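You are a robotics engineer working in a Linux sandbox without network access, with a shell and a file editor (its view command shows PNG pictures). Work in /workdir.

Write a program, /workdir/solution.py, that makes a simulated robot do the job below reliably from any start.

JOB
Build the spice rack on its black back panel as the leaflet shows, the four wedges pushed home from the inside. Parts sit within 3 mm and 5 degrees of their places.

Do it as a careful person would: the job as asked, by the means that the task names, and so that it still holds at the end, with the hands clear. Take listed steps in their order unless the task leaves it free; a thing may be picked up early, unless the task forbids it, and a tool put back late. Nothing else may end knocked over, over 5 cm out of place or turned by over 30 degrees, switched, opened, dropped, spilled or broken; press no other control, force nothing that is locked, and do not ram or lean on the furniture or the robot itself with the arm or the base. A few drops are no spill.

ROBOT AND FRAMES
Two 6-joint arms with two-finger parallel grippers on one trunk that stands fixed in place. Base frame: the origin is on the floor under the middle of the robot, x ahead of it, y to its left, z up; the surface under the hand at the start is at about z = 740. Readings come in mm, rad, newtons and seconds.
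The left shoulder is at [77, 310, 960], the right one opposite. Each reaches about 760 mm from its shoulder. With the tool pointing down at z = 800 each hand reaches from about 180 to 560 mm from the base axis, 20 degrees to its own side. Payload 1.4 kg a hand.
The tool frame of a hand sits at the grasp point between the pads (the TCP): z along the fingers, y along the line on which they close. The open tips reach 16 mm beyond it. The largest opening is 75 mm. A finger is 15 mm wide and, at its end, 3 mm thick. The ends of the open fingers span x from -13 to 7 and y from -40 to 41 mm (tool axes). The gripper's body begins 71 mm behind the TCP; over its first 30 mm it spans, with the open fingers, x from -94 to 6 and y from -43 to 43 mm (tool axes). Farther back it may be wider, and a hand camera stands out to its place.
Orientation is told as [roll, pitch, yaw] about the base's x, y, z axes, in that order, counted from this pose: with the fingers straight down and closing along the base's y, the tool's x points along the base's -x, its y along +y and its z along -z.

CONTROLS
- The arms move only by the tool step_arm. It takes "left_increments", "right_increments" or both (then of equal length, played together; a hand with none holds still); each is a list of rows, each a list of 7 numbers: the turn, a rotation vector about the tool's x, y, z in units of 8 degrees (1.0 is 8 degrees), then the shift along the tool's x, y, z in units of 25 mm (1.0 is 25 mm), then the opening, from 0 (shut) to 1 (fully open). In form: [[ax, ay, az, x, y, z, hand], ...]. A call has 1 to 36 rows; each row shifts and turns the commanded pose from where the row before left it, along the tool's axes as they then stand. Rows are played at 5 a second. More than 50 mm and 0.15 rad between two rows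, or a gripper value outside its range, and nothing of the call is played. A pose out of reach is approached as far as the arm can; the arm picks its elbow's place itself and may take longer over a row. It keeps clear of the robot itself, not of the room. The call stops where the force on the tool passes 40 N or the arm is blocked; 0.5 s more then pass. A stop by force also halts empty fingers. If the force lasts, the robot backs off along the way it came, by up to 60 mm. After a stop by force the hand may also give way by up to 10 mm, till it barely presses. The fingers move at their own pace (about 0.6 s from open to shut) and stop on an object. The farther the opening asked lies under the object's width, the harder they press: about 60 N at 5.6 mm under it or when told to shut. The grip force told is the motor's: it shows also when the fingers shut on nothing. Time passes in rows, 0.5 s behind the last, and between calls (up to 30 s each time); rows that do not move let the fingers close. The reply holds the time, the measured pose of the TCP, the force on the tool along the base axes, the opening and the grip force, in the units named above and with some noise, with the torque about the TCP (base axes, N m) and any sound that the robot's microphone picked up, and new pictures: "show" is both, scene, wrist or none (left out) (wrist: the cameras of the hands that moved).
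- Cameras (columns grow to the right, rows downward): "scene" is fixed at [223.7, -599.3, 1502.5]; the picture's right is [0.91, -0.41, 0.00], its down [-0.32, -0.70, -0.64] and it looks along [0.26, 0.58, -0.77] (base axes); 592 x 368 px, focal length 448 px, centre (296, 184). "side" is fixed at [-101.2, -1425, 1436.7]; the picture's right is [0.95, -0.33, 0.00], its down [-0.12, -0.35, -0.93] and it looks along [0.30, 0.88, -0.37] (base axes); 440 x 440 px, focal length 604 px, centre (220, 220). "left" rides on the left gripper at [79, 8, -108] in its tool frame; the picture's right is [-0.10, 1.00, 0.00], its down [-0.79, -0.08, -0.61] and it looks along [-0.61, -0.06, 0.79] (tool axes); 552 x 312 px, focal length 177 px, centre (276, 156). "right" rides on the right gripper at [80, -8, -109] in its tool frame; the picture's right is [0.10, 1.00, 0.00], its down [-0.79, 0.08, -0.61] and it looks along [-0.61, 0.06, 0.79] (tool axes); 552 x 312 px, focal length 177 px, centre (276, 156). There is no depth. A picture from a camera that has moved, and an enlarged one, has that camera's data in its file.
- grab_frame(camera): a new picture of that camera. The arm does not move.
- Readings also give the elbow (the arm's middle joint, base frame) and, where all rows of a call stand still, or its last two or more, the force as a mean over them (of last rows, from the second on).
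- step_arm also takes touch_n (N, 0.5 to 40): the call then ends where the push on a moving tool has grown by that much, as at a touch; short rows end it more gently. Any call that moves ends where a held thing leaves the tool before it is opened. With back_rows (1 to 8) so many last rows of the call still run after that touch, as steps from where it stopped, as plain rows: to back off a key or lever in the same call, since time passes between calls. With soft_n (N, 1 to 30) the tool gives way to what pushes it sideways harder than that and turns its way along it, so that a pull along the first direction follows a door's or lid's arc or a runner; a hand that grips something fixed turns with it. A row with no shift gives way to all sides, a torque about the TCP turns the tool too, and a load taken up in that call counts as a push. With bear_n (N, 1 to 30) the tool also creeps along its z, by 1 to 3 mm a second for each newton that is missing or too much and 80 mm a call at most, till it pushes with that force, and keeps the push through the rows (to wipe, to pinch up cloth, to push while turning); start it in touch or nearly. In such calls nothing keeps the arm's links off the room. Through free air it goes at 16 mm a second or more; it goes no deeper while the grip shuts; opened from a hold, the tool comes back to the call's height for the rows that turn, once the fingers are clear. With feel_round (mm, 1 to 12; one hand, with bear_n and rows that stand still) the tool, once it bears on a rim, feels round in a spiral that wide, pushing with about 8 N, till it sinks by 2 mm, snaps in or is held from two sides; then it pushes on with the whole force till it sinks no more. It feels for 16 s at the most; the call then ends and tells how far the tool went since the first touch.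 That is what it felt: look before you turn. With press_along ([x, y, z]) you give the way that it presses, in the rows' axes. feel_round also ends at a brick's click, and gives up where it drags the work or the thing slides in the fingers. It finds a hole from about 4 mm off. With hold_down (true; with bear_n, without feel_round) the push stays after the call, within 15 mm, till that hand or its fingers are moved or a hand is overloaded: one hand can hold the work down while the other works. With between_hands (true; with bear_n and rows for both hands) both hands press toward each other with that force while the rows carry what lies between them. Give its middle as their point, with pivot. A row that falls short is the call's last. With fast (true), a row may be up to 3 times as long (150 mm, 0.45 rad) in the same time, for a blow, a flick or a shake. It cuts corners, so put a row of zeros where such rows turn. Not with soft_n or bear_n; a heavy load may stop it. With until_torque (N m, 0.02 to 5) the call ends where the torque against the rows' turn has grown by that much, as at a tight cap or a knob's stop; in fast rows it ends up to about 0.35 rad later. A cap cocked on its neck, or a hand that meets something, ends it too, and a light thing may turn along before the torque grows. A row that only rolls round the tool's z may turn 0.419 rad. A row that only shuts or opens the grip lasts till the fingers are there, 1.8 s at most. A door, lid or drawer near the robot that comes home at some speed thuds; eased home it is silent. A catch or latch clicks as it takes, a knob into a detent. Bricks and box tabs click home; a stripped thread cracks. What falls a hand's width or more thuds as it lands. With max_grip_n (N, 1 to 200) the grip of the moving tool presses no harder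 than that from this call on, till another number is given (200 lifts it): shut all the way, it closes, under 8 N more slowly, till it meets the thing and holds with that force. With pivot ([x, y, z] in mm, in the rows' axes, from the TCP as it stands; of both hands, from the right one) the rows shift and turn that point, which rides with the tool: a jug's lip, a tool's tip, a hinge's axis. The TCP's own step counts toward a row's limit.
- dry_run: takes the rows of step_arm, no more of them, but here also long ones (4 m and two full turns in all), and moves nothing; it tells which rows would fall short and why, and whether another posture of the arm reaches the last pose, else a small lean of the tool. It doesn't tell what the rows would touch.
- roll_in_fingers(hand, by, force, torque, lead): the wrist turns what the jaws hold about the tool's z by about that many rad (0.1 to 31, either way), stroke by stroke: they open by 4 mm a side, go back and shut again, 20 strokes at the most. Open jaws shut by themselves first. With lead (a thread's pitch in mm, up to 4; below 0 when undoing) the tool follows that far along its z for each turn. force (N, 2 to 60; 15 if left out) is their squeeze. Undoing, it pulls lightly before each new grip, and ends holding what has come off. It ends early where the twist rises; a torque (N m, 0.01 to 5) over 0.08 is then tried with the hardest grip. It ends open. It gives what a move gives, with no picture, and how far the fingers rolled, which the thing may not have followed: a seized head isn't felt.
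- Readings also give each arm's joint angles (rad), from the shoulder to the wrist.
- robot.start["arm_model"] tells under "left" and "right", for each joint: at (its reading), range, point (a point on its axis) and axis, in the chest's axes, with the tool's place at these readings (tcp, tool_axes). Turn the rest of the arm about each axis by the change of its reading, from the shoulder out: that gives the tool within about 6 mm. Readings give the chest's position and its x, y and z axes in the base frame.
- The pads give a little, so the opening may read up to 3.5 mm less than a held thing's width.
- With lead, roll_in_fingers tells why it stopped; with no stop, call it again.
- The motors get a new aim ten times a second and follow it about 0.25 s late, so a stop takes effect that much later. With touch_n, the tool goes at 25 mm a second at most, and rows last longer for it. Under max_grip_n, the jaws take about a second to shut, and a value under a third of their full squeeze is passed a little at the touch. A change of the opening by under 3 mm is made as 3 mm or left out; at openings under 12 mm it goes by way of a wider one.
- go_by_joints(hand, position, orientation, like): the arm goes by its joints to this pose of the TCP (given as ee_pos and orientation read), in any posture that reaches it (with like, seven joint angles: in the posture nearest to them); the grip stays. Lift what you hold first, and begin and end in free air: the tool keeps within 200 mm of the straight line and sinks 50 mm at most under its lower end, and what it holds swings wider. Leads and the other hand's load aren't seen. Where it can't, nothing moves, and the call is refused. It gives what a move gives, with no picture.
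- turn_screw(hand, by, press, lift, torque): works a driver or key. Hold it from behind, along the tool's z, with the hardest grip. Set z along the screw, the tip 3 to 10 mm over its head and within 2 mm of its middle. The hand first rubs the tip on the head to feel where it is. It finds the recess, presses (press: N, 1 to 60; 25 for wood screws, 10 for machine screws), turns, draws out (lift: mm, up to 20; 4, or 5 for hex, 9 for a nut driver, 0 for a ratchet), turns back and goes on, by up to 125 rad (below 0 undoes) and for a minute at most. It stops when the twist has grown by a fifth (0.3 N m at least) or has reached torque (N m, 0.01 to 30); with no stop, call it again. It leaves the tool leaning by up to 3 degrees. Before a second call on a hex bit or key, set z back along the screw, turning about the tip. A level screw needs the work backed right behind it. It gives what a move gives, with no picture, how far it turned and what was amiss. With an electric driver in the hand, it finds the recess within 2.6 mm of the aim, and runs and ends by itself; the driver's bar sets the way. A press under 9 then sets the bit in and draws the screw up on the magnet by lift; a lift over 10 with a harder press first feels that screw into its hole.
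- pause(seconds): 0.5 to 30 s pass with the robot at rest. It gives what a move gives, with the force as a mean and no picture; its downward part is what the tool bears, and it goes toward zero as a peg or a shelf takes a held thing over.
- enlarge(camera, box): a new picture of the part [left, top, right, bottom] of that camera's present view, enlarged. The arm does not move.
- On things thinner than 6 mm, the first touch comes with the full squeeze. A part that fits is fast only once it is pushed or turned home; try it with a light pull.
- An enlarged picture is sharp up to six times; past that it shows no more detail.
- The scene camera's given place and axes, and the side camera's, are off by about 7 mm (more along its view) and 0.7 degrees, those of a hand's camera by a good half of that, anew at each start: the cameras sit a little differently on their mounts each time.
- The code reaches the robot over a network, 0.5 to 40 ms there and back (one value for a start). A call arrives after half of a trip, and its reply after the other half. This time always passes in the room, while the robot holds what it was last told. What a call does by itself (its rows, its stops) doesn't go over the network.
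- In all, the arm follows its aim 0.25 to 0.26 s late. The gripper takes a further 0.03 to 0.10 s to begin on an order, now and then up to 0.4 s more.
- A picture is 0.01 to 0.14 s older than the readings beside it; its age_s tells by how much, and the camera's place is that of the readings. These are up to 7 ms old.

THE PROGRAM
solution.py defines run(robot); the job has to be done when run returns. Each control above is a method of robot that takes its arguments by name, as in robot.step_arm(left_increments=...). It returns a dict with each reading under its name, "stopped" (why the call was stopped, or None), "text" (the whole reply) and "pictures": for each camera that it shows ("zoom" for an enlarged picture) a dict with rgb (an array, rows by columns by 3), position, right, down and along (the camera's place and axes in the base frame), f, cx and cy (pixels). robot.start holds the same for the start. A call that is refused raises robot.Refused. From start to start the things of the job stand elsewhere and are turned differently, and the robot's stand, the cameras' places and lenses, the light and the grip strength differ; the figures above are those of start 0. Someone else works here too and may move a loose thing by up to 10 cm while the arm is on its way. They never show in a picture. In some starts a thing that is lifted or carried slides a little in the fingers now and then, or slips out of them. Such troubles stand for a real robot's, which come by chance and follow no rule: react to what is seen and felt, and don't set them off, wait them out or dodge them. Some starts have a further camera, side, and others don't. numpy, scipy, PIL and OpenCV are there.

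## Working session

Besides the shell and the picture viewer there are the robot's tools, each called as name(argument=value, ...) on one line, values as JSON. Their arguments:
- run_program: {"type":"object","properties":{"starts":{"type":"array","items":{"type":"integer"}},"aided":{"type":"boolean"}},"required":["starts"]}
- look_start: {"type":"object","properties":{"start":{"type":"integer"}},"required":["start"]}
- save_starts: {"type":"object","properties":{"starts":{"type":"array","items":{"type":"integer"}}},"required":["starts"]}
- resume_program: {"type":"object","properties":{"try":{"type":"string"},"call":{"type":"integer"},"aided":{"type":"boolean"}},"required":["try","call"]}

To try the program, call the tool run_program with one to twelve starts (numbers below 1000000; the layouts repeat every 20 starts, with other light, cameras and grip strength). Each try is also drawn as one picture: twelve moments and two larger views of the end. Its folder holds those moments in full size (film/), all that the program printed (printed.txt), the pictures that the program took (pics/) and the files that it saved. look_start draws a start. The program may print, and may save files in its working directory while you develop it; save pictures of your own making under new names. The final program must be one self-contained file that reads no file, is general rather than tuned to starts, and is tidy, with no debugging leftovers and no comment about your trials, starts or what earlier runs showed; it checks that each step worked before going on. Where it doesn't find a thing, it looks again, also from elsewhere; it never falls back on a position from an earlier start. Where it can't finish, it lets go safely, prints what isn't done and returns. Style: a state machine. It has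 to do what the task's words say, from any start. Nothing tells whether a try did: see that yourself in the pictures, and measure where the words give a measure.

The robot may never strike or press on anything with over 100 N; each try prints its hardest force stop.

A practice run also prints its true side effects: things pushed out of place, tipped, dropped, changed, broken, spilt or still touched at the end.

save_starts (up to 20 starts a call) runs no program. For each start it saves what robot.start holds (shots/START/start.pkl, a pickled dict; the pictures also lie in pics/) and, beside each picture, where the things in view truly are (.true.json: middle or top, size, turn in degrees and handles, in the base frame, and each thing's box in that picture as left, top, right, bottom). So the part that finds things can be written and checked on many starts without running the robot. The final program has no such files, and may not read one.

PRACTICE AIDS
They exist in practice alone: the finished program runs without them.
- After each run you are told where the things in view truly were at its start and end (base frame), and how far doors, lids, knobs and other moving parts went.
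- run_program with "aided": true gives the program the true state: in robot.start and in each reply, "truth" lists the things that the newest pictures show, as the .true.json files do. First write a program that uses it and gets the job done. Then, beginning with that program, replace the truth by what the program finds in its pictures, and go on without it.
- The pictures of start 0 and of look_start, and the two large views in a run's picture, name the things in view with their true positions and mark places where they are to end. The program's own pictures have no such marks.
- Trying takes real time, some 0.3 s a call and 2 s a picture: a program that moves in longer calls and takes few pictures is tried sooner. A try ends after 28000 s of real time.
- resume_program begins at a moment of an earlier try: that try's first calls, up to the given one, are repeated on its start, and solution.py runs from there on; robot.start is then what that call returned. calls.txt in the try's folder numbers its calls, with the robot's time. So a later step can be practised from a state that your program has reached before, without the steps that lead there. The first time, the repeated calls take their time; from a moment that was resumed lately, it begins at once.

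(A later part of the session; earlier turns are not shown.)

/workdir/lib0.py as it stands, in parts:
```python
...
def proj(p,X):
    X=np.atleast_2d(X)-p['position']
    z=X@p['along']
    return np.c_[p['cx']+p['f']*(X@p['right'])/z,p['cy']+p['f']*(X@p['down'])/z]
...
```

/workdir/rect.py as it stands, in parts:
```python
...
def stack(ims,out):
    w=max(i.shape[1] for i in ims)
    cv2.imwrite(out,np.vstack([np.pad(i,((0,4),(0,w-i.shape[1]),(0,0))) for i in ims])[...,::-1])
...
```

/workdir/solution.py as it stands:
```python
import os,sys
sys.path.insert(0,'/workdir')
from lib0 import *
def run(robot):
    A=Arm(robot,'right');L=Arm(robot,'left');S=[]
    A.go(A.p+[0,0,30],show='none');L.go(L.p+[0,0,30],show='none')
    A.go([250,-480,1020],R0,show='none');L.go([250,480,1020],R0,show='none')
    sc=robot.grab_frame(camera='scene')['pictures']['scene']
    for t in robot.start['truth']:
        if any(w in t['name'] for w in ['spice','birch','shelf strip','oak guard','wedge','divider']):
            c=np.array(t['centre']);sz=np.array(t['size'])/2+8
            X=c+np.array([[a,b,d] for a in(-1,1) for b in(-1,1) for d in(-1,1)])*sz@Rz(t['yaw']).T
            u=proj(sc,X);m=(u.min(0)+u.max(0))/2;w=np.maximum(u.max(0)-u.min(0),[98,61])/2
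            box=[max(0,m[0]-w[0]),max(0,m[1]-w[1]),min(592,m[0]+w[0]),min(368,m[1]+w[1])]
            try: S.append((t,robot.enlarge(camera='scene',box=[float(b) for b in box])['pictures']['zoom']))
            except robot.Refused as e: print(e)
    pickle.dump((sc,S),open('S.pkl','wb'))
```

View /workdir/v/z.png

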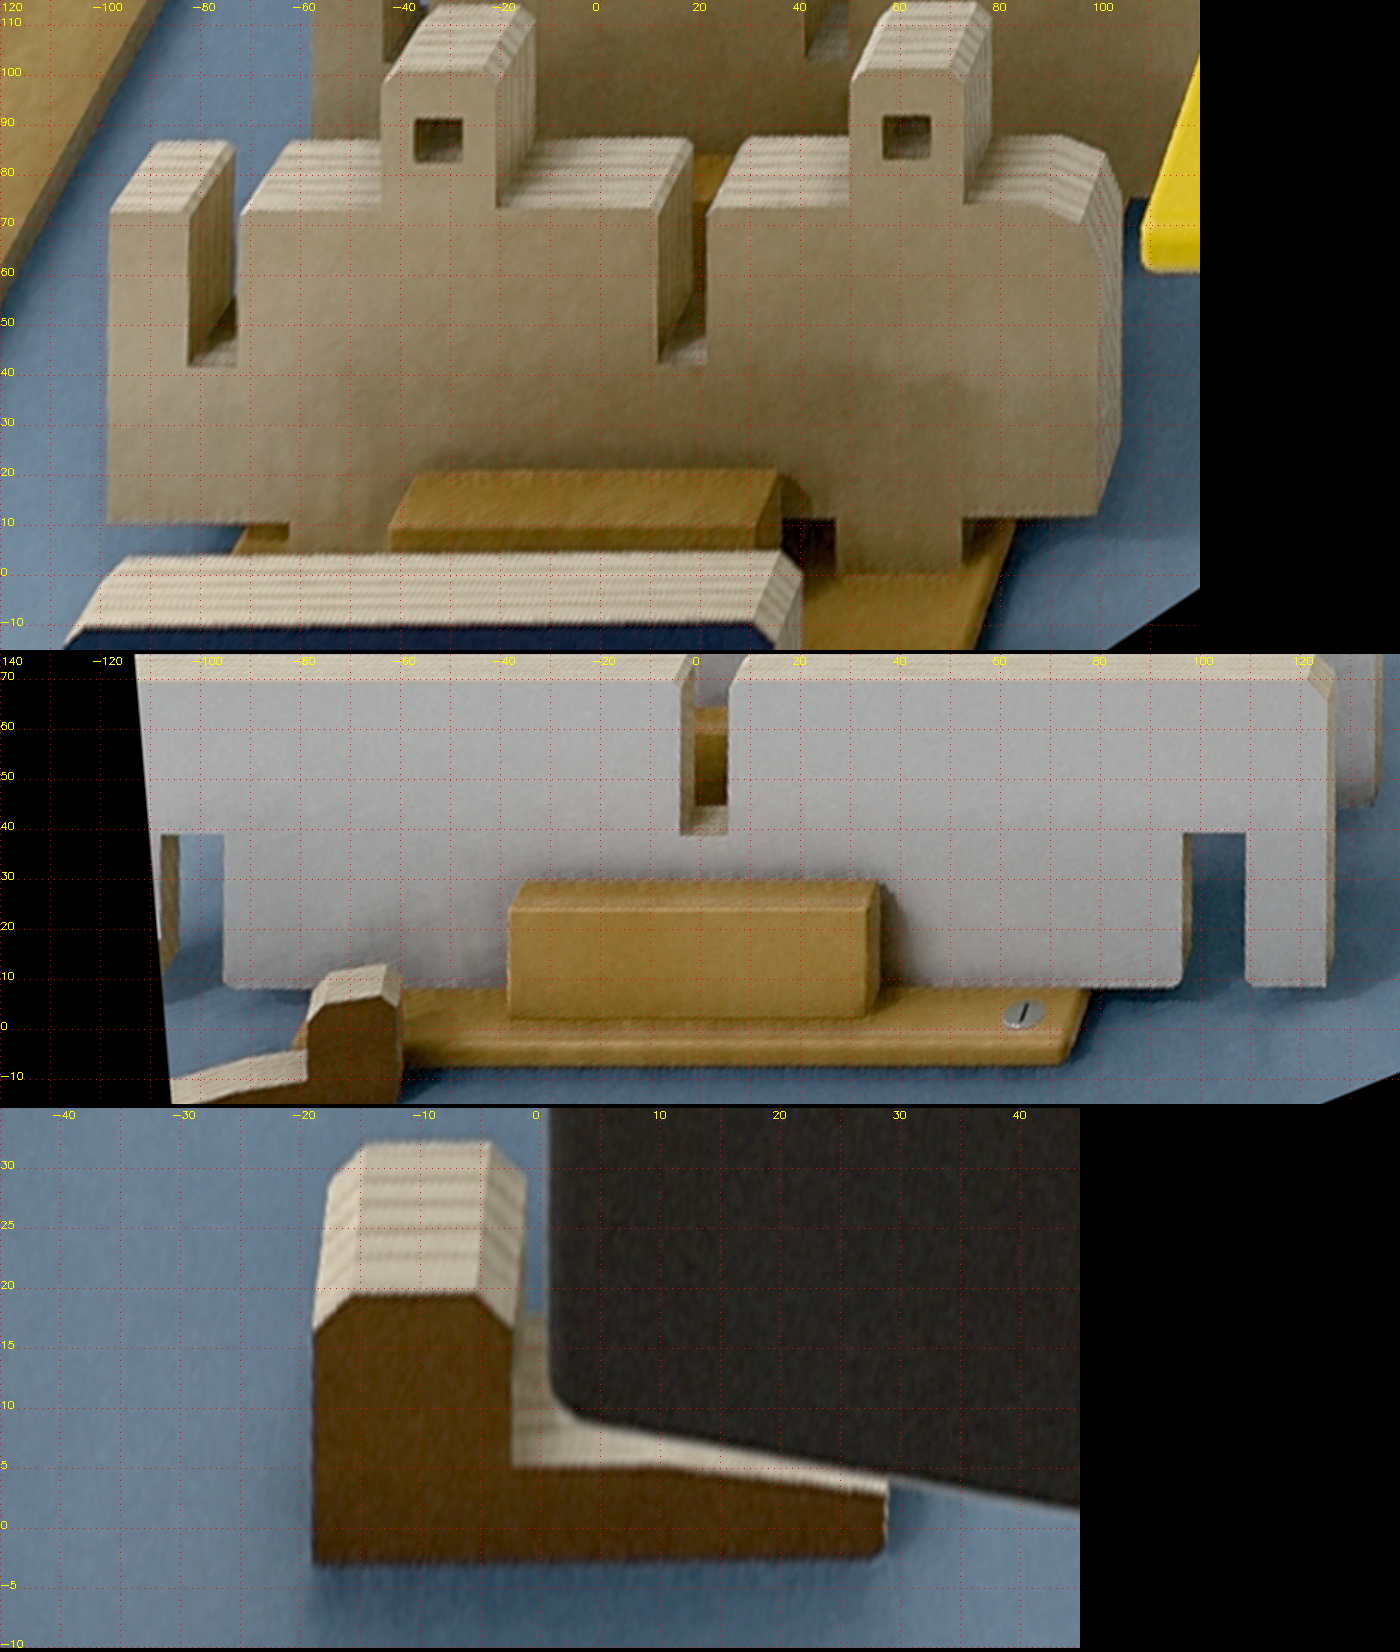

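View /workdir/v/z2.png

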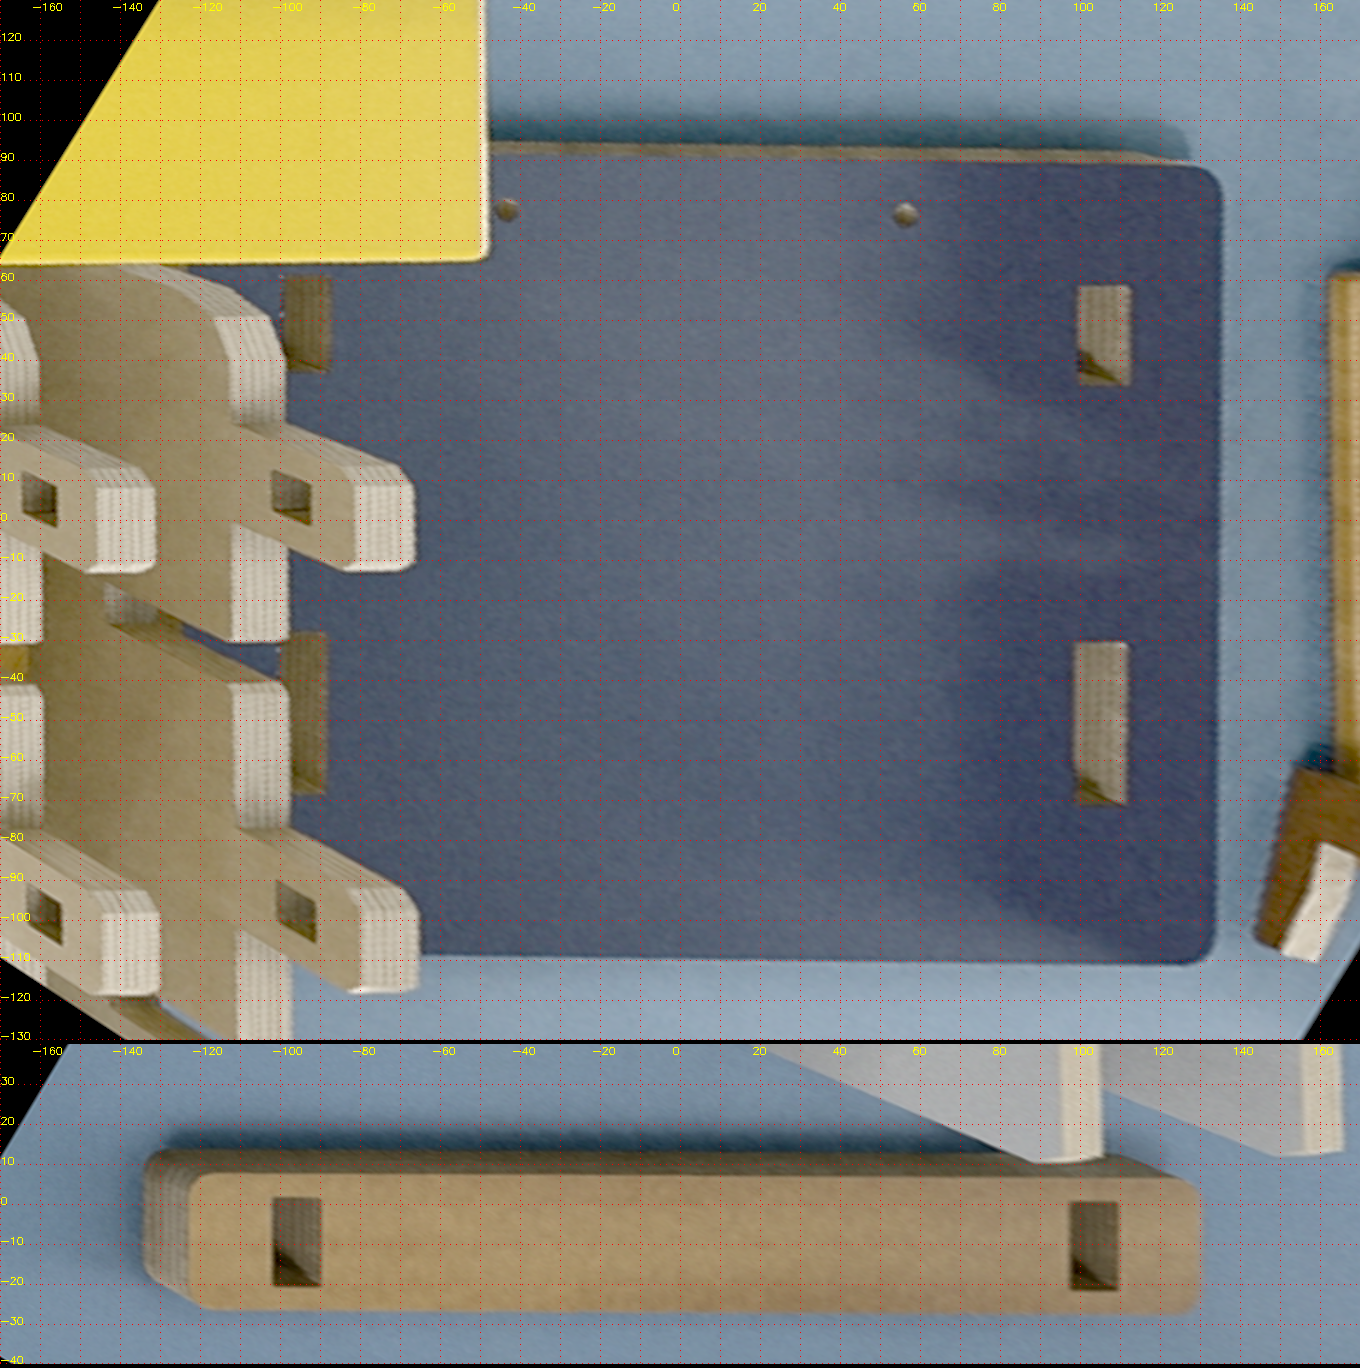

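```bash
cd /workdir; mkdir -p src; cat > src/a_geom.py <<'E'
import cv2
import numpy as np
from scipy.spatial.transform import Rotation

# ---------------------------------------------------------------- poses


def rot(axis, degrees):
    """Pose that turns about the x, y or z axis."""
    return pose(R=Rotation.from_euler(axis, degrees, degrees=True).as_matrix())


def shift(x=0.0, y=0.0, z=0.0):
    return pose([x, y, z])


def pose(p=(0.0, 0.0, 0.0), R=np.eye(3)):
    T = np.eye(4)
    T[:3, :3], T[:3, 3] = R, p
    return T


def inv(T):
    return pose(-T[:3, :3].T @ T[:3, 3], T[:3, :3].T)


def apply(T, points):
    return np.asarray(points, float) @ T[:3, :3].T + T[:3, 3]


def turn_of(R):
    return cv2.Rodrigues(np.ascontiguousarray(R[:3, :3]))[0].ravel()


def from_turn(v):
    return cv2.Rodrigues(np.asarray(v, float))[0]


def from_vector(v):
    """Pose from a shift and a rotation vector."""
    return pose(v[:3], from_turn(v[3:]))


def to_vector(T):
    return np.r_[T[:3, 3], Rotation.from_matrix(T[:3, :3]).as_rotvec()]


def yaw_of(T):
    return np.degrees(np.arctan2(T[1, 0], T[0, 0]))


def wrap(degrees):
    return (degrees + 180.0) % 360.0 - 180.0


def spread(mm, degrees):
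    """Covariance of a pose from standard deviations along and about its own axes."""
    return np.diag(np.r_[np.broadcast_to(mm, 3), np.radians(np.broadcast_to(degrees, 3))] ** 2 + 1e-12)


# ---------------------------------------------------------------- the kit

BENCH_Z = 740.0
BENCH, PLY, NAVY, BIRCH, WHITE, OAK, WALNUT, UNKNOWN = range(8)


def box(u0, u1, v0, v1):
    return [(u0, v0), (u1, v0), (u1, v1), (u0, v1)]


def rounded(half_u, half_v, r):
    points = []
    for k, (su, sv) in enumerate([(1, 1), (-1, 1), (-1, -1), (1, -1)]):
        for a in np.radians(90 * k + np.linspace(0, 90, 4)):
            points.append((su * (half_u - r) + r * np.cos(a), sv * (half_v - r) + r * np.sin(a)))
    return points


def notch(u, width, mouth, floor, bevel, way):
    """Outline of a slot with a bevelled mouth, for an outline that runs along u in the given way."""
    half, inward = way * width / 2, np.sign(floor - mouth) * bevel
    return [(u - half - way * bevel, mouth), (u - half, mouth + inward), (u - half, floor),
            (u + half, floor), (u + half, mouth + inward), (u + half + way * bevel, mouth)]


def tongue(u, width, root, tip, bevel, way):
    """Outline of a tab or tenon with a bevelled tip."""
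    half, back = way * width / 2, np.sign(root - tip) * bevel
    return [(u - half, root), (u - half, tip + back), (u - half + way * bevel, tip),
            (u + half - way * bevel, tip), (u + half, tip + back), (u + half, root)]


class Board:
    """A flat cut-out. Its frame sits in the middle of its bounding box, x along its length;
    an upright board has its thickness along y, a lying one along z."""

    def __init__(self, outline, holes, thickness, upright, face, rim=PLY):
        loops = [np.array(outline, float)] + [np.array(h, float)[::-1] for h in holes]
        low, high = loops[0].min(0), loops[0].max(0)
        self.loops = [loop - (low + high) / 2 for loop in loops]
        self.half = np.r_[(high - low) / 2, thickness / 2]
        self.plane = rot("x", 90) if upright else np.eye(4)
        self.size = np.abs(self.plane[:3, :3] @ self.half) * 2
        self.face, self.rim = face, rim
        self.start = np.vstack(self.loops)
        self.run = np.vstack([np.roll(loop, -1, 0) - loop for loop in self.loops])
        self.edges = self._edges()

    def _edges(self):
        """Rows of (start, end, outward direction) for every convex edge."""
        edges, w = [], self.half[2]
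        for loop in self.loops:
            for before, a, b in zip(np.roll(loop, 1, 0), loop, np.roll(loop, -1, 0)):
                t0, t1 = (a - before) / np.hypot(*(a - before)), (b - a) / np.hypot(*(b - a))
                for side in (-1, 1):
                    edges.append([[*a, side * w], [*b, side * w], [t1[1], -t1[0], side]])
                if t0[0] * t1[1] - t0[1] * t1[0] > 0.3:
                    edges.append([[*a, -w], [*a, w], [t0[1] + t1[1], -t0[0] - t1[0], 0]])
        return np.array(edges) @ self.plane[:3, :3].T

    def corners(self):
        return np.array([[a, b, c] for a in (-1, 1) for b in (-1, 1) for c in (-1, 1)]) * self.size / 2

    def contains(self, uv):
        rise = uv[:, 1:2] - self.start[:, 1]
        along = rise / np.where(self.run[:, 1] == 0, 1e-12, self.run[:, 1])
        crossed = (along >= 0) & (along < 1) & (self.start[:, 0] + along * self.run[:, 0] > uv[:, 0:1])
        return crossed.sum(1) % 2 == 1

    def cast(self, T, origin, rays):
        """Where rays from one origin first meet the board at pose T: ray parameter and material."""
        back = inv(T @ self.plane)
        o, d = apply(back, origin), rays @ back[:3, :3].T + 1e-12
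        t0, t1 = (-self.half - o) / d, (self.half - o) / d
        near = np.flatnonzero(np.maximum(np.minimum(t0, t1).max(1), 0) <= np.maximum(t0, t1).min(1))
        hit, material = np.full(len(rays), np.inf), np.full(len(rays), self.rim)
        if len(near):
            d, cap = d[near], np.minimum(t0, t1)[near, 2]
            cap = np.where((cap > 0) & self.contains(o[:2] + cap[:, None] * d[:, :2]), cap, np.inf)
            gap = self.start - o[:2]
            det = d[:, :1] * self.run[:, 1] - d[:, 1:2] * self.run[:, 0] + 1e-12
            t = (gap[:, 0] * self.run[:, 1] - gap[:, 1] * self.run[:, 0]) / det
            s = (gap[:, 0] * d[:, 1:2] - gap[:, 1] * d[:, :1]) / det
            on_wall = (t > 0) & (s >= 0) & (s <= 1) & (np.abs(o[2] + t * d[:, 2:]) <= self.half[2])
            wall = np.where(on_wall, t, np.inf).min(1)
            hit[near] = np.minimum(cap, wall)
            material[near] = np.where(cap <= wall, self.face, self.rim)
        return hit, material


SIDE_X, SHELF_Y, RAIL_Y = 100.0, (-75.0, 15.0), (-30.5, 59.5)
TABS = ((-40.0, 40.0), (58.0, 24.0))

BACK = Board(rounded(130, 100, 8),
             [box(x - 6.5, x + 6.5, y - w / 2 - 0.5, y + w / 2 + 0.5) for x in (-SIDE_X, SIDE_X) for y, w in TABS],
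             12, False, NAVY)
SIDE = Board([(-95, 11)] + tongue(*TABS[0], 11, 0, 1, 1) + tongue(*TABS[1], 11, 0, 1, 1)
             + [(95, 11), (95, 59), (91.5, 67.5), (83, 71)]
             + tongue(RAIL_Y[1], 22, 71, 98, 3, -1) + notch(SHELF_Y[1], 9.6, 71, 41, 1.5, -1)
             + tongue(RAIL_Y[0], 22, 71, 98, 3, -1) + notch(SHELF_Y[0], 9.6, 71, 41, 1.5, -1) + [(-95, 71)],
             [box(y - 4.8, y + 4.8, 80, 88.5) for y in RAIL_Y], 12, True, BIRCH)
SHELF = Board([(-122, 0)] + notch(-SIDE_X, 12.6, 0, 30, 1.5, 1) + notch(SIDE_X, 12.6, 0, 30, 1.5, 1)
              + [(122, 0), (122, 56), (118, 60)] + notch(0, 9.6, 60, 30, 1.5, -1) + [(-118, 60), (-122, 56)],
              [], 9, True, WHITE)
DIVIDER = Board([(-61, 0)] + notch(-45, 9.6, 0, 30, 1.5, 1) + notch(45, 9.6, 0, 30, 1.5, 1)
                + [(61, 0), (61, 57), (58, 60), (-58, 60), (-61, 57)], [], 9, True, NAVY)
RAIL = Board(rounded(127, 17, 5), [box(x - 6.3, x + 6.3, -11.3, 11.3) for x in (-SIDE_X, SIDE_X)], 9, False, OAK)
WEDGE = Board([(-23, 0), (22, 0), (23, 1), (23, 5.5), (6, 8), (-7, 8), (-7, 19), (-10, 22), (-20, 22), (-23, 19)],
              [], 9, True, WALNUT)
CLEAT = Board(box(-36, 36, 0, 22), [], 8, True, OAK, OAK)
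E
cat > src/b_fit.py <<'E'


# ---------------------------------------------------------------- fitting boards to pictures

# Log brightness and log red-to-blue ratio of each material, and how much light and shade vary them.
LOOK = np.array([[4.6, -0.5], [5.0, 0.25], [3.7, -0.45], [5.0, 0.3], [5.1, 0.0], [4.5, 0.85], [3.9, 0.8], [4.5, 0.0]])
LOOK_SPREAD = np.array([[0.3, 0.12], [0.45, 0.15], [0.45, 0.2], [0.35, 0.12], [0.35, 0.1], [0.3, 0.25],
                        [0.35, 0.3], [1.0, 0.5]])


class Node:
    """A frame that hangs on another one. A fit may move it within its covariance (None: it is fixed)."""

    def __init__(self, local, cov=None, parent=None, board=None):
        self.local, self.cov, self.parent, self.board = local, cov, parent, board

    @property
    def world(self):
        return self.local if self.parent is None else self.parent.world @ self.local

    def chain(self):
        return [self] + ([] if self.parent is None else self.parent.chain())

    def attach(self, parent):
        self.local = self.world if parent is None else inv(parent.world) @ self.world
        self.parent = parent


class View:
    """A picture and the node of the camera that took it (x right, y down, z along the view)."""

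    def __init__(self, picture, camera, hidden=None):
        self.camera, self.hidden = camera, hidden
        self.f, self.centre = picture["f"], np.array([picture["cx"], picture["cy"]]) - 0.5
        self.rgb = np.asarray(picture["rgb"])
        self.size = np.array(self.rgb.shape[1::-1])
        self.smooth = cv2.GaussianBlur(self.rgb.astype(np.float32), (0, 0), 0.7)

    def project(self, points):
        p = apply(inv(self.camera.world), points)
        return self.centre + self.f * p[..., :2] / np.maximum(p[..., 2:], 1e-3)

    def rays(self, pixels):
        flat = (pixels - self.centre) / self.f
        return np.c_[flat, np.ones(len(flat))] @ self.camera.world[:3, :3].T

    def shows(self, pixels, margin=3):
        inside = ((pixels > margin) & (pixels < self.size - 1 - margin)).all(-1)
        if self.hidden is not None:
            at = np.clip(np.rint(pixels), 0, self.size - 1).astype(int)
            inside &= self.hidden[at[..., 1], at[..., 0]] == 0
        return inside

    def sample(self, pixels):
        pixels = pixels.astype(np.float32)
        return cv2.remap(self.smooth, pixels[..., 0], pixels[..., 1], cv2.INTER_LINEAR,
                         borderMode=cv2.BORDER_REPLICATE)


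def colour(rgb):
    """Log brightness and log red-to-blue ratio."""
    return np.stack([np.log(rgb.mean(-1) + 15), np.log((rgb[..., 0] + 15) / (rgb[..., 2] + 15))], -1)


def cast(things, origin, rays):
    """First thing or bench that each ray meets: ray parameter and material."""
    down = rays[:, 2] < -1e-6
    hit = np.where(down, (BENCH_Z - origin[2]) / np.where(down, rays[:, 2], -1), np.inf)
    material = np.where(down, BENCH, UNKNOWN)
    for thing in things:
        t, m = thing.board.cast(thing.world, origin, rays)
        material, hit = np.where(t < hit, m, material), np.minimum(t, hit)
    return hit, material


def edge_points(view, thing, things, spacing):
    """Points on the thing's visible edges: place, pixel, normal in the picture, materials at both sides, edge."""
    camera = view.camera.world
    to_camera = inv(camera) @ thing.world
    edges = thing.board.edges
    a, b = apply(to_camera, edges[:, 0]), apply(to_camera, edges[:, 1])
    index = np.flatnonzero(np.maximum(a[:, 2], b[:, 2]) > 25)
    a, b = a[index], b[index]
    for p, q in ((a, b), (b, a)):
        cut = p[:, 2] < 20
        p[cut] += (q[cut] - p[cut]) * ((20 - p[cut, 2]) / (q[cut, 2] - p[cut, 2]))[:, None]
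    run = view.f * (b[:, :2] / b[:, 2:] - a[:, :2] / a[:, 2:])
    length = np.hypot(*run.T) + 1e-9
    count = np.where(length > 3.5, np.clip(np.rint(length / spacing), 1, 400), 0).astype(int)
    which = np.repeat(np.arange(len(a)), count)
    s = ((np.arange(len(which)) - np.repeat(np.cumsum(count) - count, count) + 0.5) / count[which])[:, None]
    wa, wb = (1 - s) / a[which, 2:], s / b[which, 2:]
    points = apply(camera, (a[which] * wa + b[which] * wb) / (wa + wb))
    pixels = view.project(points)
    keep = view.shows(pixels)
    which, points, pixels = which[keep], points[keep], pixels[keep]
    sight = points + 0.05 * edges[index[which], 2] @ thing.world[:3, :3].T - camera[:3, 3]
    keep = (1 - cast(things, camera[:3, 3], sight)[0]) * np.linalg.norm(sight, axis=1) < 0.8
    which, points, pixels = which[keep], points[keep], pixels[keep]
    normals = run[which] @ np.array([[0, 1], [-1, 0]]) / length[which, None]
    beside = view.rays(np.vstack([pixels - 1.5 * normals, pixels + 1.5 * normals]))
    materials = cast(things, camera[:3, 3], beside)[1].reshape(2, -1).T
    return points, pixels, normals, materials, index[which]


def edge_candidates(view, pixels, normals, materials, reach, most=5):
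    """The best colour steps along each normal: their offsets in pixels and their weights."""
    span = int(np.ceil(reach.max())) + 4
    offsets = np.arange(-span, span + 1.0)
    line = pixels[:, None] + offsets[:, None] * normals[:, None]
    across = normals[:, None, ::-1] * [1, -1]
    rgb = sum(view.sample(line + k * across) for k in (-1.5, 0, 1.5)) / 3
    slope = np.zeros(rgb.shape[:2])
    slope[:, 1:-1] = np.linalg.norm(rgb[:, 2:] - rgb[:, :-2], axis=2)
    left, mid, right = slope[:, 2:-4], slope[:, 3:-3], slope[:, 4:-2]
    tone = colour(rgb)
    step = (tone[:, 5:-1] + tone[:, 6:] - tone[:, :-6] - tone[:, 1:-5]) / 2
    expected = LOOK[materials[:, 1]] - LOOK[materials[:, 0]]
    variance = (LOOK_SPREAD[materials] ** 2).sum(1) + (0.3 * expected) ** 2
    agreement = np.exp(-0.5 * ((step - 0.85 * expected[:, None]) ** 2 / variance[:, None]).sum(2))
    contrast = mid / (rgb[:, 3:-3].mean(2) + 40)
    weight = contrast ** 2 / (contrast ** 2 + 0.16 ** 2) * (0.03 + agreement)
    weight *= (mid > left) & (mid >= right) & (np.abs(offsets[3:-3]) <= reach[:, None] + 1)
    weight *= view.shows(line[:, 3:-3], 2)
    place = offsets[3:-3] + 0.5 * (left - right) / np.minimum(left - 2 * mid + right, -1e-6)
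    best = np.argsort(-weight, axis=1)[:, :most]
    weight = np.take_along_axis(weight, best, 1)
    return np.where(weight > 0, np.take_along_axis(place, best, 1), 0.0), weight


class Fit:
    """Moves cameras and things within their covariances until the boards' edges lie on the pictures' edges."""

    OUTLIER = 0.04
    NOISE = 0.55

    def __init__(self, targets, things, views):
        self.targets, self.things = list(targets), list(dict.fromkeys(list(targets) + list(things)))
        chains = [n for end in self.targets + [v.camera for v in views] for n in end.chain()]
        self.nodes = [n for n in dict.fromkeys(chains) if n.cov is not None]
        self.prior = [n.local.copy() for n in self.nodes]
        self.information = np.zeros((6 * len(self.nodes),) * 2)
        for k, node in enumerate(self.nodes):
            self.information[6 * k:6 * k + 6, 6 * k:6 * k + 6] = np.linalg.inv(node.cov)
        self.cov = np.linalg.inv(self.information)
        self.found, self.count, self.score = {}, {}, 0.0

    def _jacobian(self, view, thing, points, normals):
        camera = view.camera.world
        p = apply(inv(camera), points)
        pull = np.c_[normals, -(normals * p[:, :2]).sum(1) / p[:, 2]] * (view.f / p[:, 2:]) @ camera[:3, :3].T
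        J = np.zeros((len(points), 6 * len(self.nodes)))
        for k, node in enumerate(self.nodes):
            sign = (node in thing.chain()) - (node in view.camera.chain())
            if sign:
                T = node.world
                J[:, 6 * k:6 * k + 3] = sign * pull @ T[:3, :3]
                J[:, 6 * k + 3:6 * k + 6] = sign * np.cross(points - T[:3, 3], pull) @ T[:3, :3]
        return J

    def _measure(self, views, spacing, reach):
        rows = []
        for view in views:
            for number, thing in enumerate(self.targets):
                points, pixels, normals, materials, edge = edge_points(view, thing, self.things, spacing)
                if len(points):
                    J = self._jacobian(view, thing, points, normals)
                    doubt = np.sqrt(((J @ self.cov) * J).sum(1))
                    offsets, weights = edge_candidates(view, pixels, normals, materials, np.clip(3 * doubt, 3, reach))
                    share = 1 / np.sqrt(1 + np.bincount(edge)[edge] * spacing / 60)
                    rows.append((J, offsets, weights, share, np.full(len(J), number), materials[:, 0] != materials[:, 1]))
        return [np.concatenate(column) for column in zip(*rows)]

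    def _match(self, moved, offsets, weights, blur):
        """For each hypothesis and point: the likelihood of the edge there and the offset that it suggests."""
        near = weights * np.exp(-0.5 * ((offsets - moved[..., None]) / blur) ** 2)
        total = near.sum(-1)
        return total, (near * offsets).sum(-1) / (total + 1e-12)

    def step(self, views, spacing=6.0, reach=30.0, tries=1):
        """One round of measuring and moving; several tries start from draws of the present uncertainty."""
        rows = self._measure(views, spacing, reach)
        self.found, self.count = dict.fromkeys(self.targets, 0.0), dict.fromkeys(self.targets, 0)
        if not rows:
            return self
        J, offsets, weights, share, owner, plain = rows
        drift = np.concatenate([to_vector(inv(T) @ n.local) for T, n in zip(self.prior, self.nodes)])
        moves = np.random.default_rng(0).standard_normal((tries, len(drift))) @ np.linalg.cholesky(self.cov).T
        moves[0] = 0
        widest = np.clip(np.median(np.sqrt(((J @ self.cov) * J).sum(1))) / (1.5 if tries > 1 else 1), 1.0, reach / 4)
        for stage, blur in enumerate(np.r_[np.geomspace(widest, self.NOISE, 9), [self.NOISE] * 3]):
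            total, aim = self._match(moves @ J.T, offsets, weights, blur)
            scores = np.log1p(total / self.OUTLIER) @ share
            scores -= 0.5 * (((moves + drift) @ self.information) * (moves + drift)).sum(1)
            kept = np.argsort(-scores)[:max(min(tries, 4), int(tries * 0.6 ** stage))]
            weight = total[kept] / (total[kept] + self.OUTLIER * 3) * share / blur ** 2
            hessian = (J.T * weight[:, None]) @ J + self.information
            gradient = (weight * aim[kept]) @ J - self.information @ drift
            moves = np.linalg.solve(hessian, gradient[..., None])[..., 0]
        for k, node in enumerate(self.nodes):
            node.local = node.local @ from_vector(moves[0, 6 * k:6 * k + 6])
        self.cov, self.score = np.linalg.inv(hessian[0]), scores.max()
        on_edge = self._match(J @ moves[0], offsets, weights, 0.9)[0] > 0.12
        for number, thing in enumerate(self.targets):
            mine = (owner == number) & plain
            self.count[thing] = int(mine.sum())
            self.found[thing] = float(on_edge[mine].mean()) if mine.any() else 0.0
        return self

    def loosen(self, factor):
        """Widens the uncertainty again, but not beyond what it was before the fit."""
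        self.cov = np.linalg.inv(self.information + (np.linalg.inv(self.cov) - self.information) / factor ** 2)
        return self

    def cov_of(self, node):
        k = 6 * self.nodes.index(node)
        return self.cov[k:k + 6, k:k + 6]

    def undo(self):
        for node, T in zip(self.nodes, self.prior):
            node.local = T.copy()
E
cat > dev.py <<'E'
import numpy as np,cv2,pickle,json,glob,os,sys,time
from PIL import Image
def draw(M,view,things,targets=None,scale=1,gamma=.8,spacing=3,label=None):
    im=(255*(view.rgb/255.)**gamma).astype('u1')
    if view.hidden is not None:
        im=im.copy();im[cv2.morphologyEx(view.hidden,cv2.MORPH_GRADIENT,np.ones((2,2),'u1'))>0]=(0,160,0)
    im=cv2.resize(im,None,fx=scale,fy=scale,interpolation=cv2.INTER_CUBIC)
    for t in (targets or things):
        pts,px,n,m,e=M.edge_points(view,t,things,spacing*2)
        for p in (px+.5)*scale-.5:
            cv2.circle(im,(int(p[0]*16),int(p[1]*16)),12 if scale>1 else 8,(255,0,0),-1,cv2.LINE_AA,4)
    if label: cv2.putText(im,label,(3,12),0,.42,(255,255,0),1,cv2.LINE_AA)
    return im
def grid(ims,cols,out='/workdir/v/z.png'):
    h=max(i.shape[0] for i in ims);w=max(i.shape[1] for i in ims)
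    W=np.zeros((h*((len(ims)+cols-1)//cols),w*cols,3),'u1')
    for j,i in enumerate(ims): W[(j//cols)*h:(j//cols)*h+i.shape[0],(j%cols)*w:(j%cols)*w+i.shape[1]]=i
    Image.fromarray(W).save(out)
def load(parts):
    import types
    M=types.ModuleType('M');sys.modules['M']=M
    for p in parts:
        f=glob.glob(f'/workdir/src/{p}_*.py')[0]
        exec(compile(open(f).read(),f,'exec'),M.__dict__)
    return M
def camT(p):
    from scipy.spatial.transform import Rotation
    T=np.eye(4);T[:3,:3]=Rotation.from_matrix(np.c_[p['right'],p['down'],p['along']]).as_matrix();T[:3,3]=p['position'];return T
def truth_nodes(M,truth):
    B={'spice rack back':M.BACK,'birch side panel':M.SIDE,'white shelf strip':M.SHELF,'oak guard rail':M.RAIL,'walnut wedge':M.WEDGE,'black divider':M.DIVIDER}
    out=[]
    for t in truth:
        if t['name'] in B:
            c=np.array(t['centre'],float)
            if t['name']=='oak guard rail' and c[2]<750:c[2]=744.5
            n=M.Node(M.shift(*c)@M.rot('z',t['yaw']),None,None,B[t['name']]);n.name=t['name'];out.append(n)
    return out
def start_truth(s):
    th={}
    for f in sorted(glob.glob(f'/workdir/shots/{s%20}/pics/*.true.json')):
        for t in json.load(open(f))['things']: th[(t['name'],tuple(t['centre']))]=t
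    return list(th.values())
np.set_printoptions(precision=2,suppress=True,linewidth=200)
E
cat > t2.py <<'E'
from dev import *
M=load('ab');globals().update(M.__dict__)
S=pickle.load(open('runs/004_start10/S.pkl','rb'))
ims=[]
for s in S:
    th=truth_nodes(M,start_truth(10))
    cle=[Node(t.local@shift(0,sg*(t.board.size[1]/2+4.5),11-t.board.size[2]/2),board=CLEAT) for t in th if t.board in(SIDE,SHELF,DIVIDER) for sg in(-1,1)]
    for t in th:
        t.cov=spread([.4,.4,.05],[.05,.05,.4]) if t.board in(BACK,RAIL,WEDGE) else spread([.2,.3,.05],[1,.05,.2])
    T0=camT(s['full']);cam=Node(T0.copy(),spread(8,2))
    def mask(p):
        P=np.array([[228,126],[140,210],[140,240],[190,312],[400,312],[450,230],[330,125],[316,125],[316,215],[236,215],[236,126]],float)
        m=np.zeros((312,552),'u1');cv2.fillPoly(m,[np.rint((P-[276,156])*p['f']/176.7+[p['cx'],p['cy']]).astype('i4')],1);return m
    v=View(s['full'],cam,mask(s['full']));t0=time.time()
    F=Fit(th,cle,[v]).step([v],8,30,200);t1=time.time()
    F.loosen(8).step([v],6,10,1)
    vs=[View(p,cam,mask(p)) for p in s['tiles']]
    F.loosen(4).step([v]+vs,8,8,1)
    d=to_vector(cam.local@inv(T0)@shift(*T0[:3,3]))
    print(s['tag'],'dp',cam.local[:3,3]-T0[:3,3],'dr',np.degrees(d[3:]),'%.2f %.2f'%(t1-t0,time.time()-t1),[(round(F.found[t],2),F.count[t]) for t in th if F.count[t]>20])
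    ims.append(draw(M,v,th+cle,th,label=s['tag']))
    grid([draw(M,w,th+cle,th,scale=1.5) for w in vs],2,'v/t_%s.png'%s['tag'])
grid(ims[:12],3)
E
python3 t2.py
```

```text
back dp [ 0.1  -4.03  4.42] dr [-0.21  0.06  0.59] 0.33 0.21 [(0.68, 434), (0.53, 83), (0.79, 209), (0.45, 280), (0.97, 67), (0.48, 21)]
back2 dp [ 1.46 -2.14  5.25] dr [-0.82 -0.17  0.64] 0.14 0.17 [(0.65, 364), (0.93, 27), (0.89, 308), (0.74, 50)]
side dp [ 2.51 -1.08  6.  ] dr [-1.12 -0.44  0.42] 0.12 0.20 [(0.56, 250), (0.87, 229), (0.25, 36), (0.6, 43)]
side2 dp [ 4.76 -1.42  5.1 ] dr [-1.56 -0.39  0.93] 0.19 0.20 [(0.55, 250), (0.54, 152), (0.9, 265), (0.59, 184), (0.63, 41)]
side3 dp [ 1.25 -3.89  4.67] dr [-1.13 -0.38  0.45] 0.15 0.20 [(0.8, 241), (0.54, 50), (0.84, 266), (1.0, 36), (0.52, 185)]
rail dp [-1.05 -2.79  5.45] dr [-0.24 -0.09  0.76] 0.29 0.23 [(0.84, 271), (0.83, 29), (0.65, 135), (0.73, 169), (0.74, 94), (0.98, 65), (0.58, 500), (0.96, 83)]
rail2 dp [ 3.59 -0.49  6.87] dr [-0.79 -0.41  0.88] 0.19 0.19 [(0.9, 113), (0.75, 167), (0.66, 248), (0.81, 279), (0.98, 59)]
wedge dp [-1.22 -2.44  5.24] dr [0.18 0.15 0.68] 0.16 0.21 [(0.86, 42), (0.93, 141), (0.83, 161), (0.64, 156), (0.99, 88)]
wedge2 dp [-3.11 -0.22  6.04] dr [ 0.24 -0.06  0.78] 0.16 0.21 [(0.64, 140), (0.77, 375), (0.93, 91)]
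wedge3 dp [-3.84 -1.78  5.29] dr [-0.28  0.37  0.64] 0.23 0.26 [(0.66, 44), (0.96, 157), (0.86, 212), (0.91, 67), (1.0, 100), (0.98, 47)]
shelf dp [ 3.92 -2.46  6.19] dr [-0.81 -0.24  0.72] 0.20 0.27 [(0.77, 31), (0.95, 94), (0.78, 148), (0.9, 98), (0.94, 64), (0.77, 56)]
shelfL dp [-5.64 -8.36 -3.53] dr [-2.21 -1.32  2.31] 0.11 0.14 [(0.51, 245), (0.38, 24), (0.81, 104), (0.59, 177)]
shelfL2 dp [-7.68 -5.34 -3.69] dr [-0.44  0.95  1.82] 0.17 0.21 [(0.94, 256), (0.8, 151), (1.0, 21), (0.53, 92), (0.82, 258)]
div dp [-9.4  -4.56 -7.23] dr [-0.8  -1.24  2.39] 0.09 0.15 [(1.0, 45), (0.97, 71), (0.38, 86)]
div2 dp [-6.95 -5.53 -2.85] dr [-0.5  -0.91  2.23] 0.14 0.21 [(0.6, 90), (0.99, 83), (0.99, 70), (0.4, 63), (0.63, 145)]
top dp [ 8.67 -4.33 -5.83] dr [-0.78  0.11  2.2 ] 0.19 0.20 [(0.59, 266), (0.6, 240), (0.59, 244), (0.42, 173)]
```

View /workdir/v/z.png

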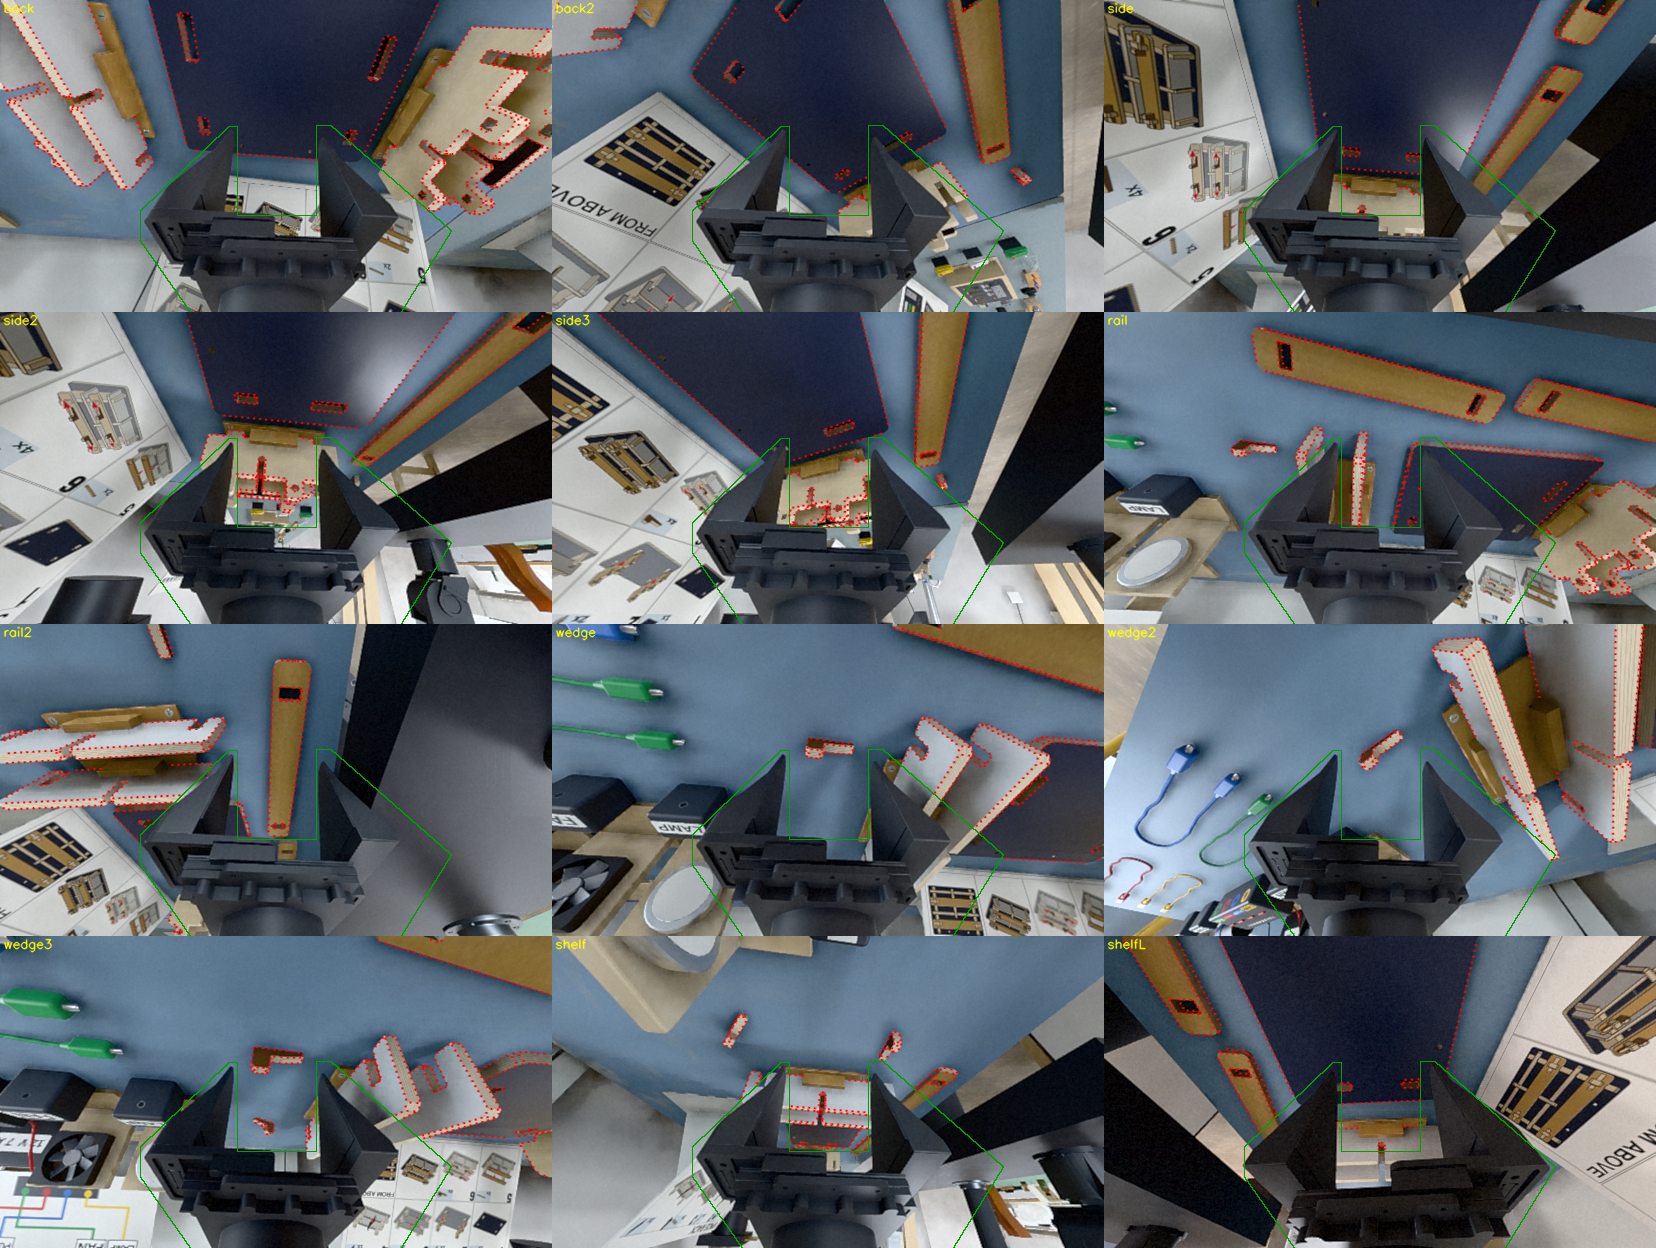

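```bash
cd /workdir; sed -i 's/\[250,-480,1020\]/[150,-560,1050]/; s/\[250,480,1020\]/[150,560,1050]/' solution.py
```

```text
(no output)
```

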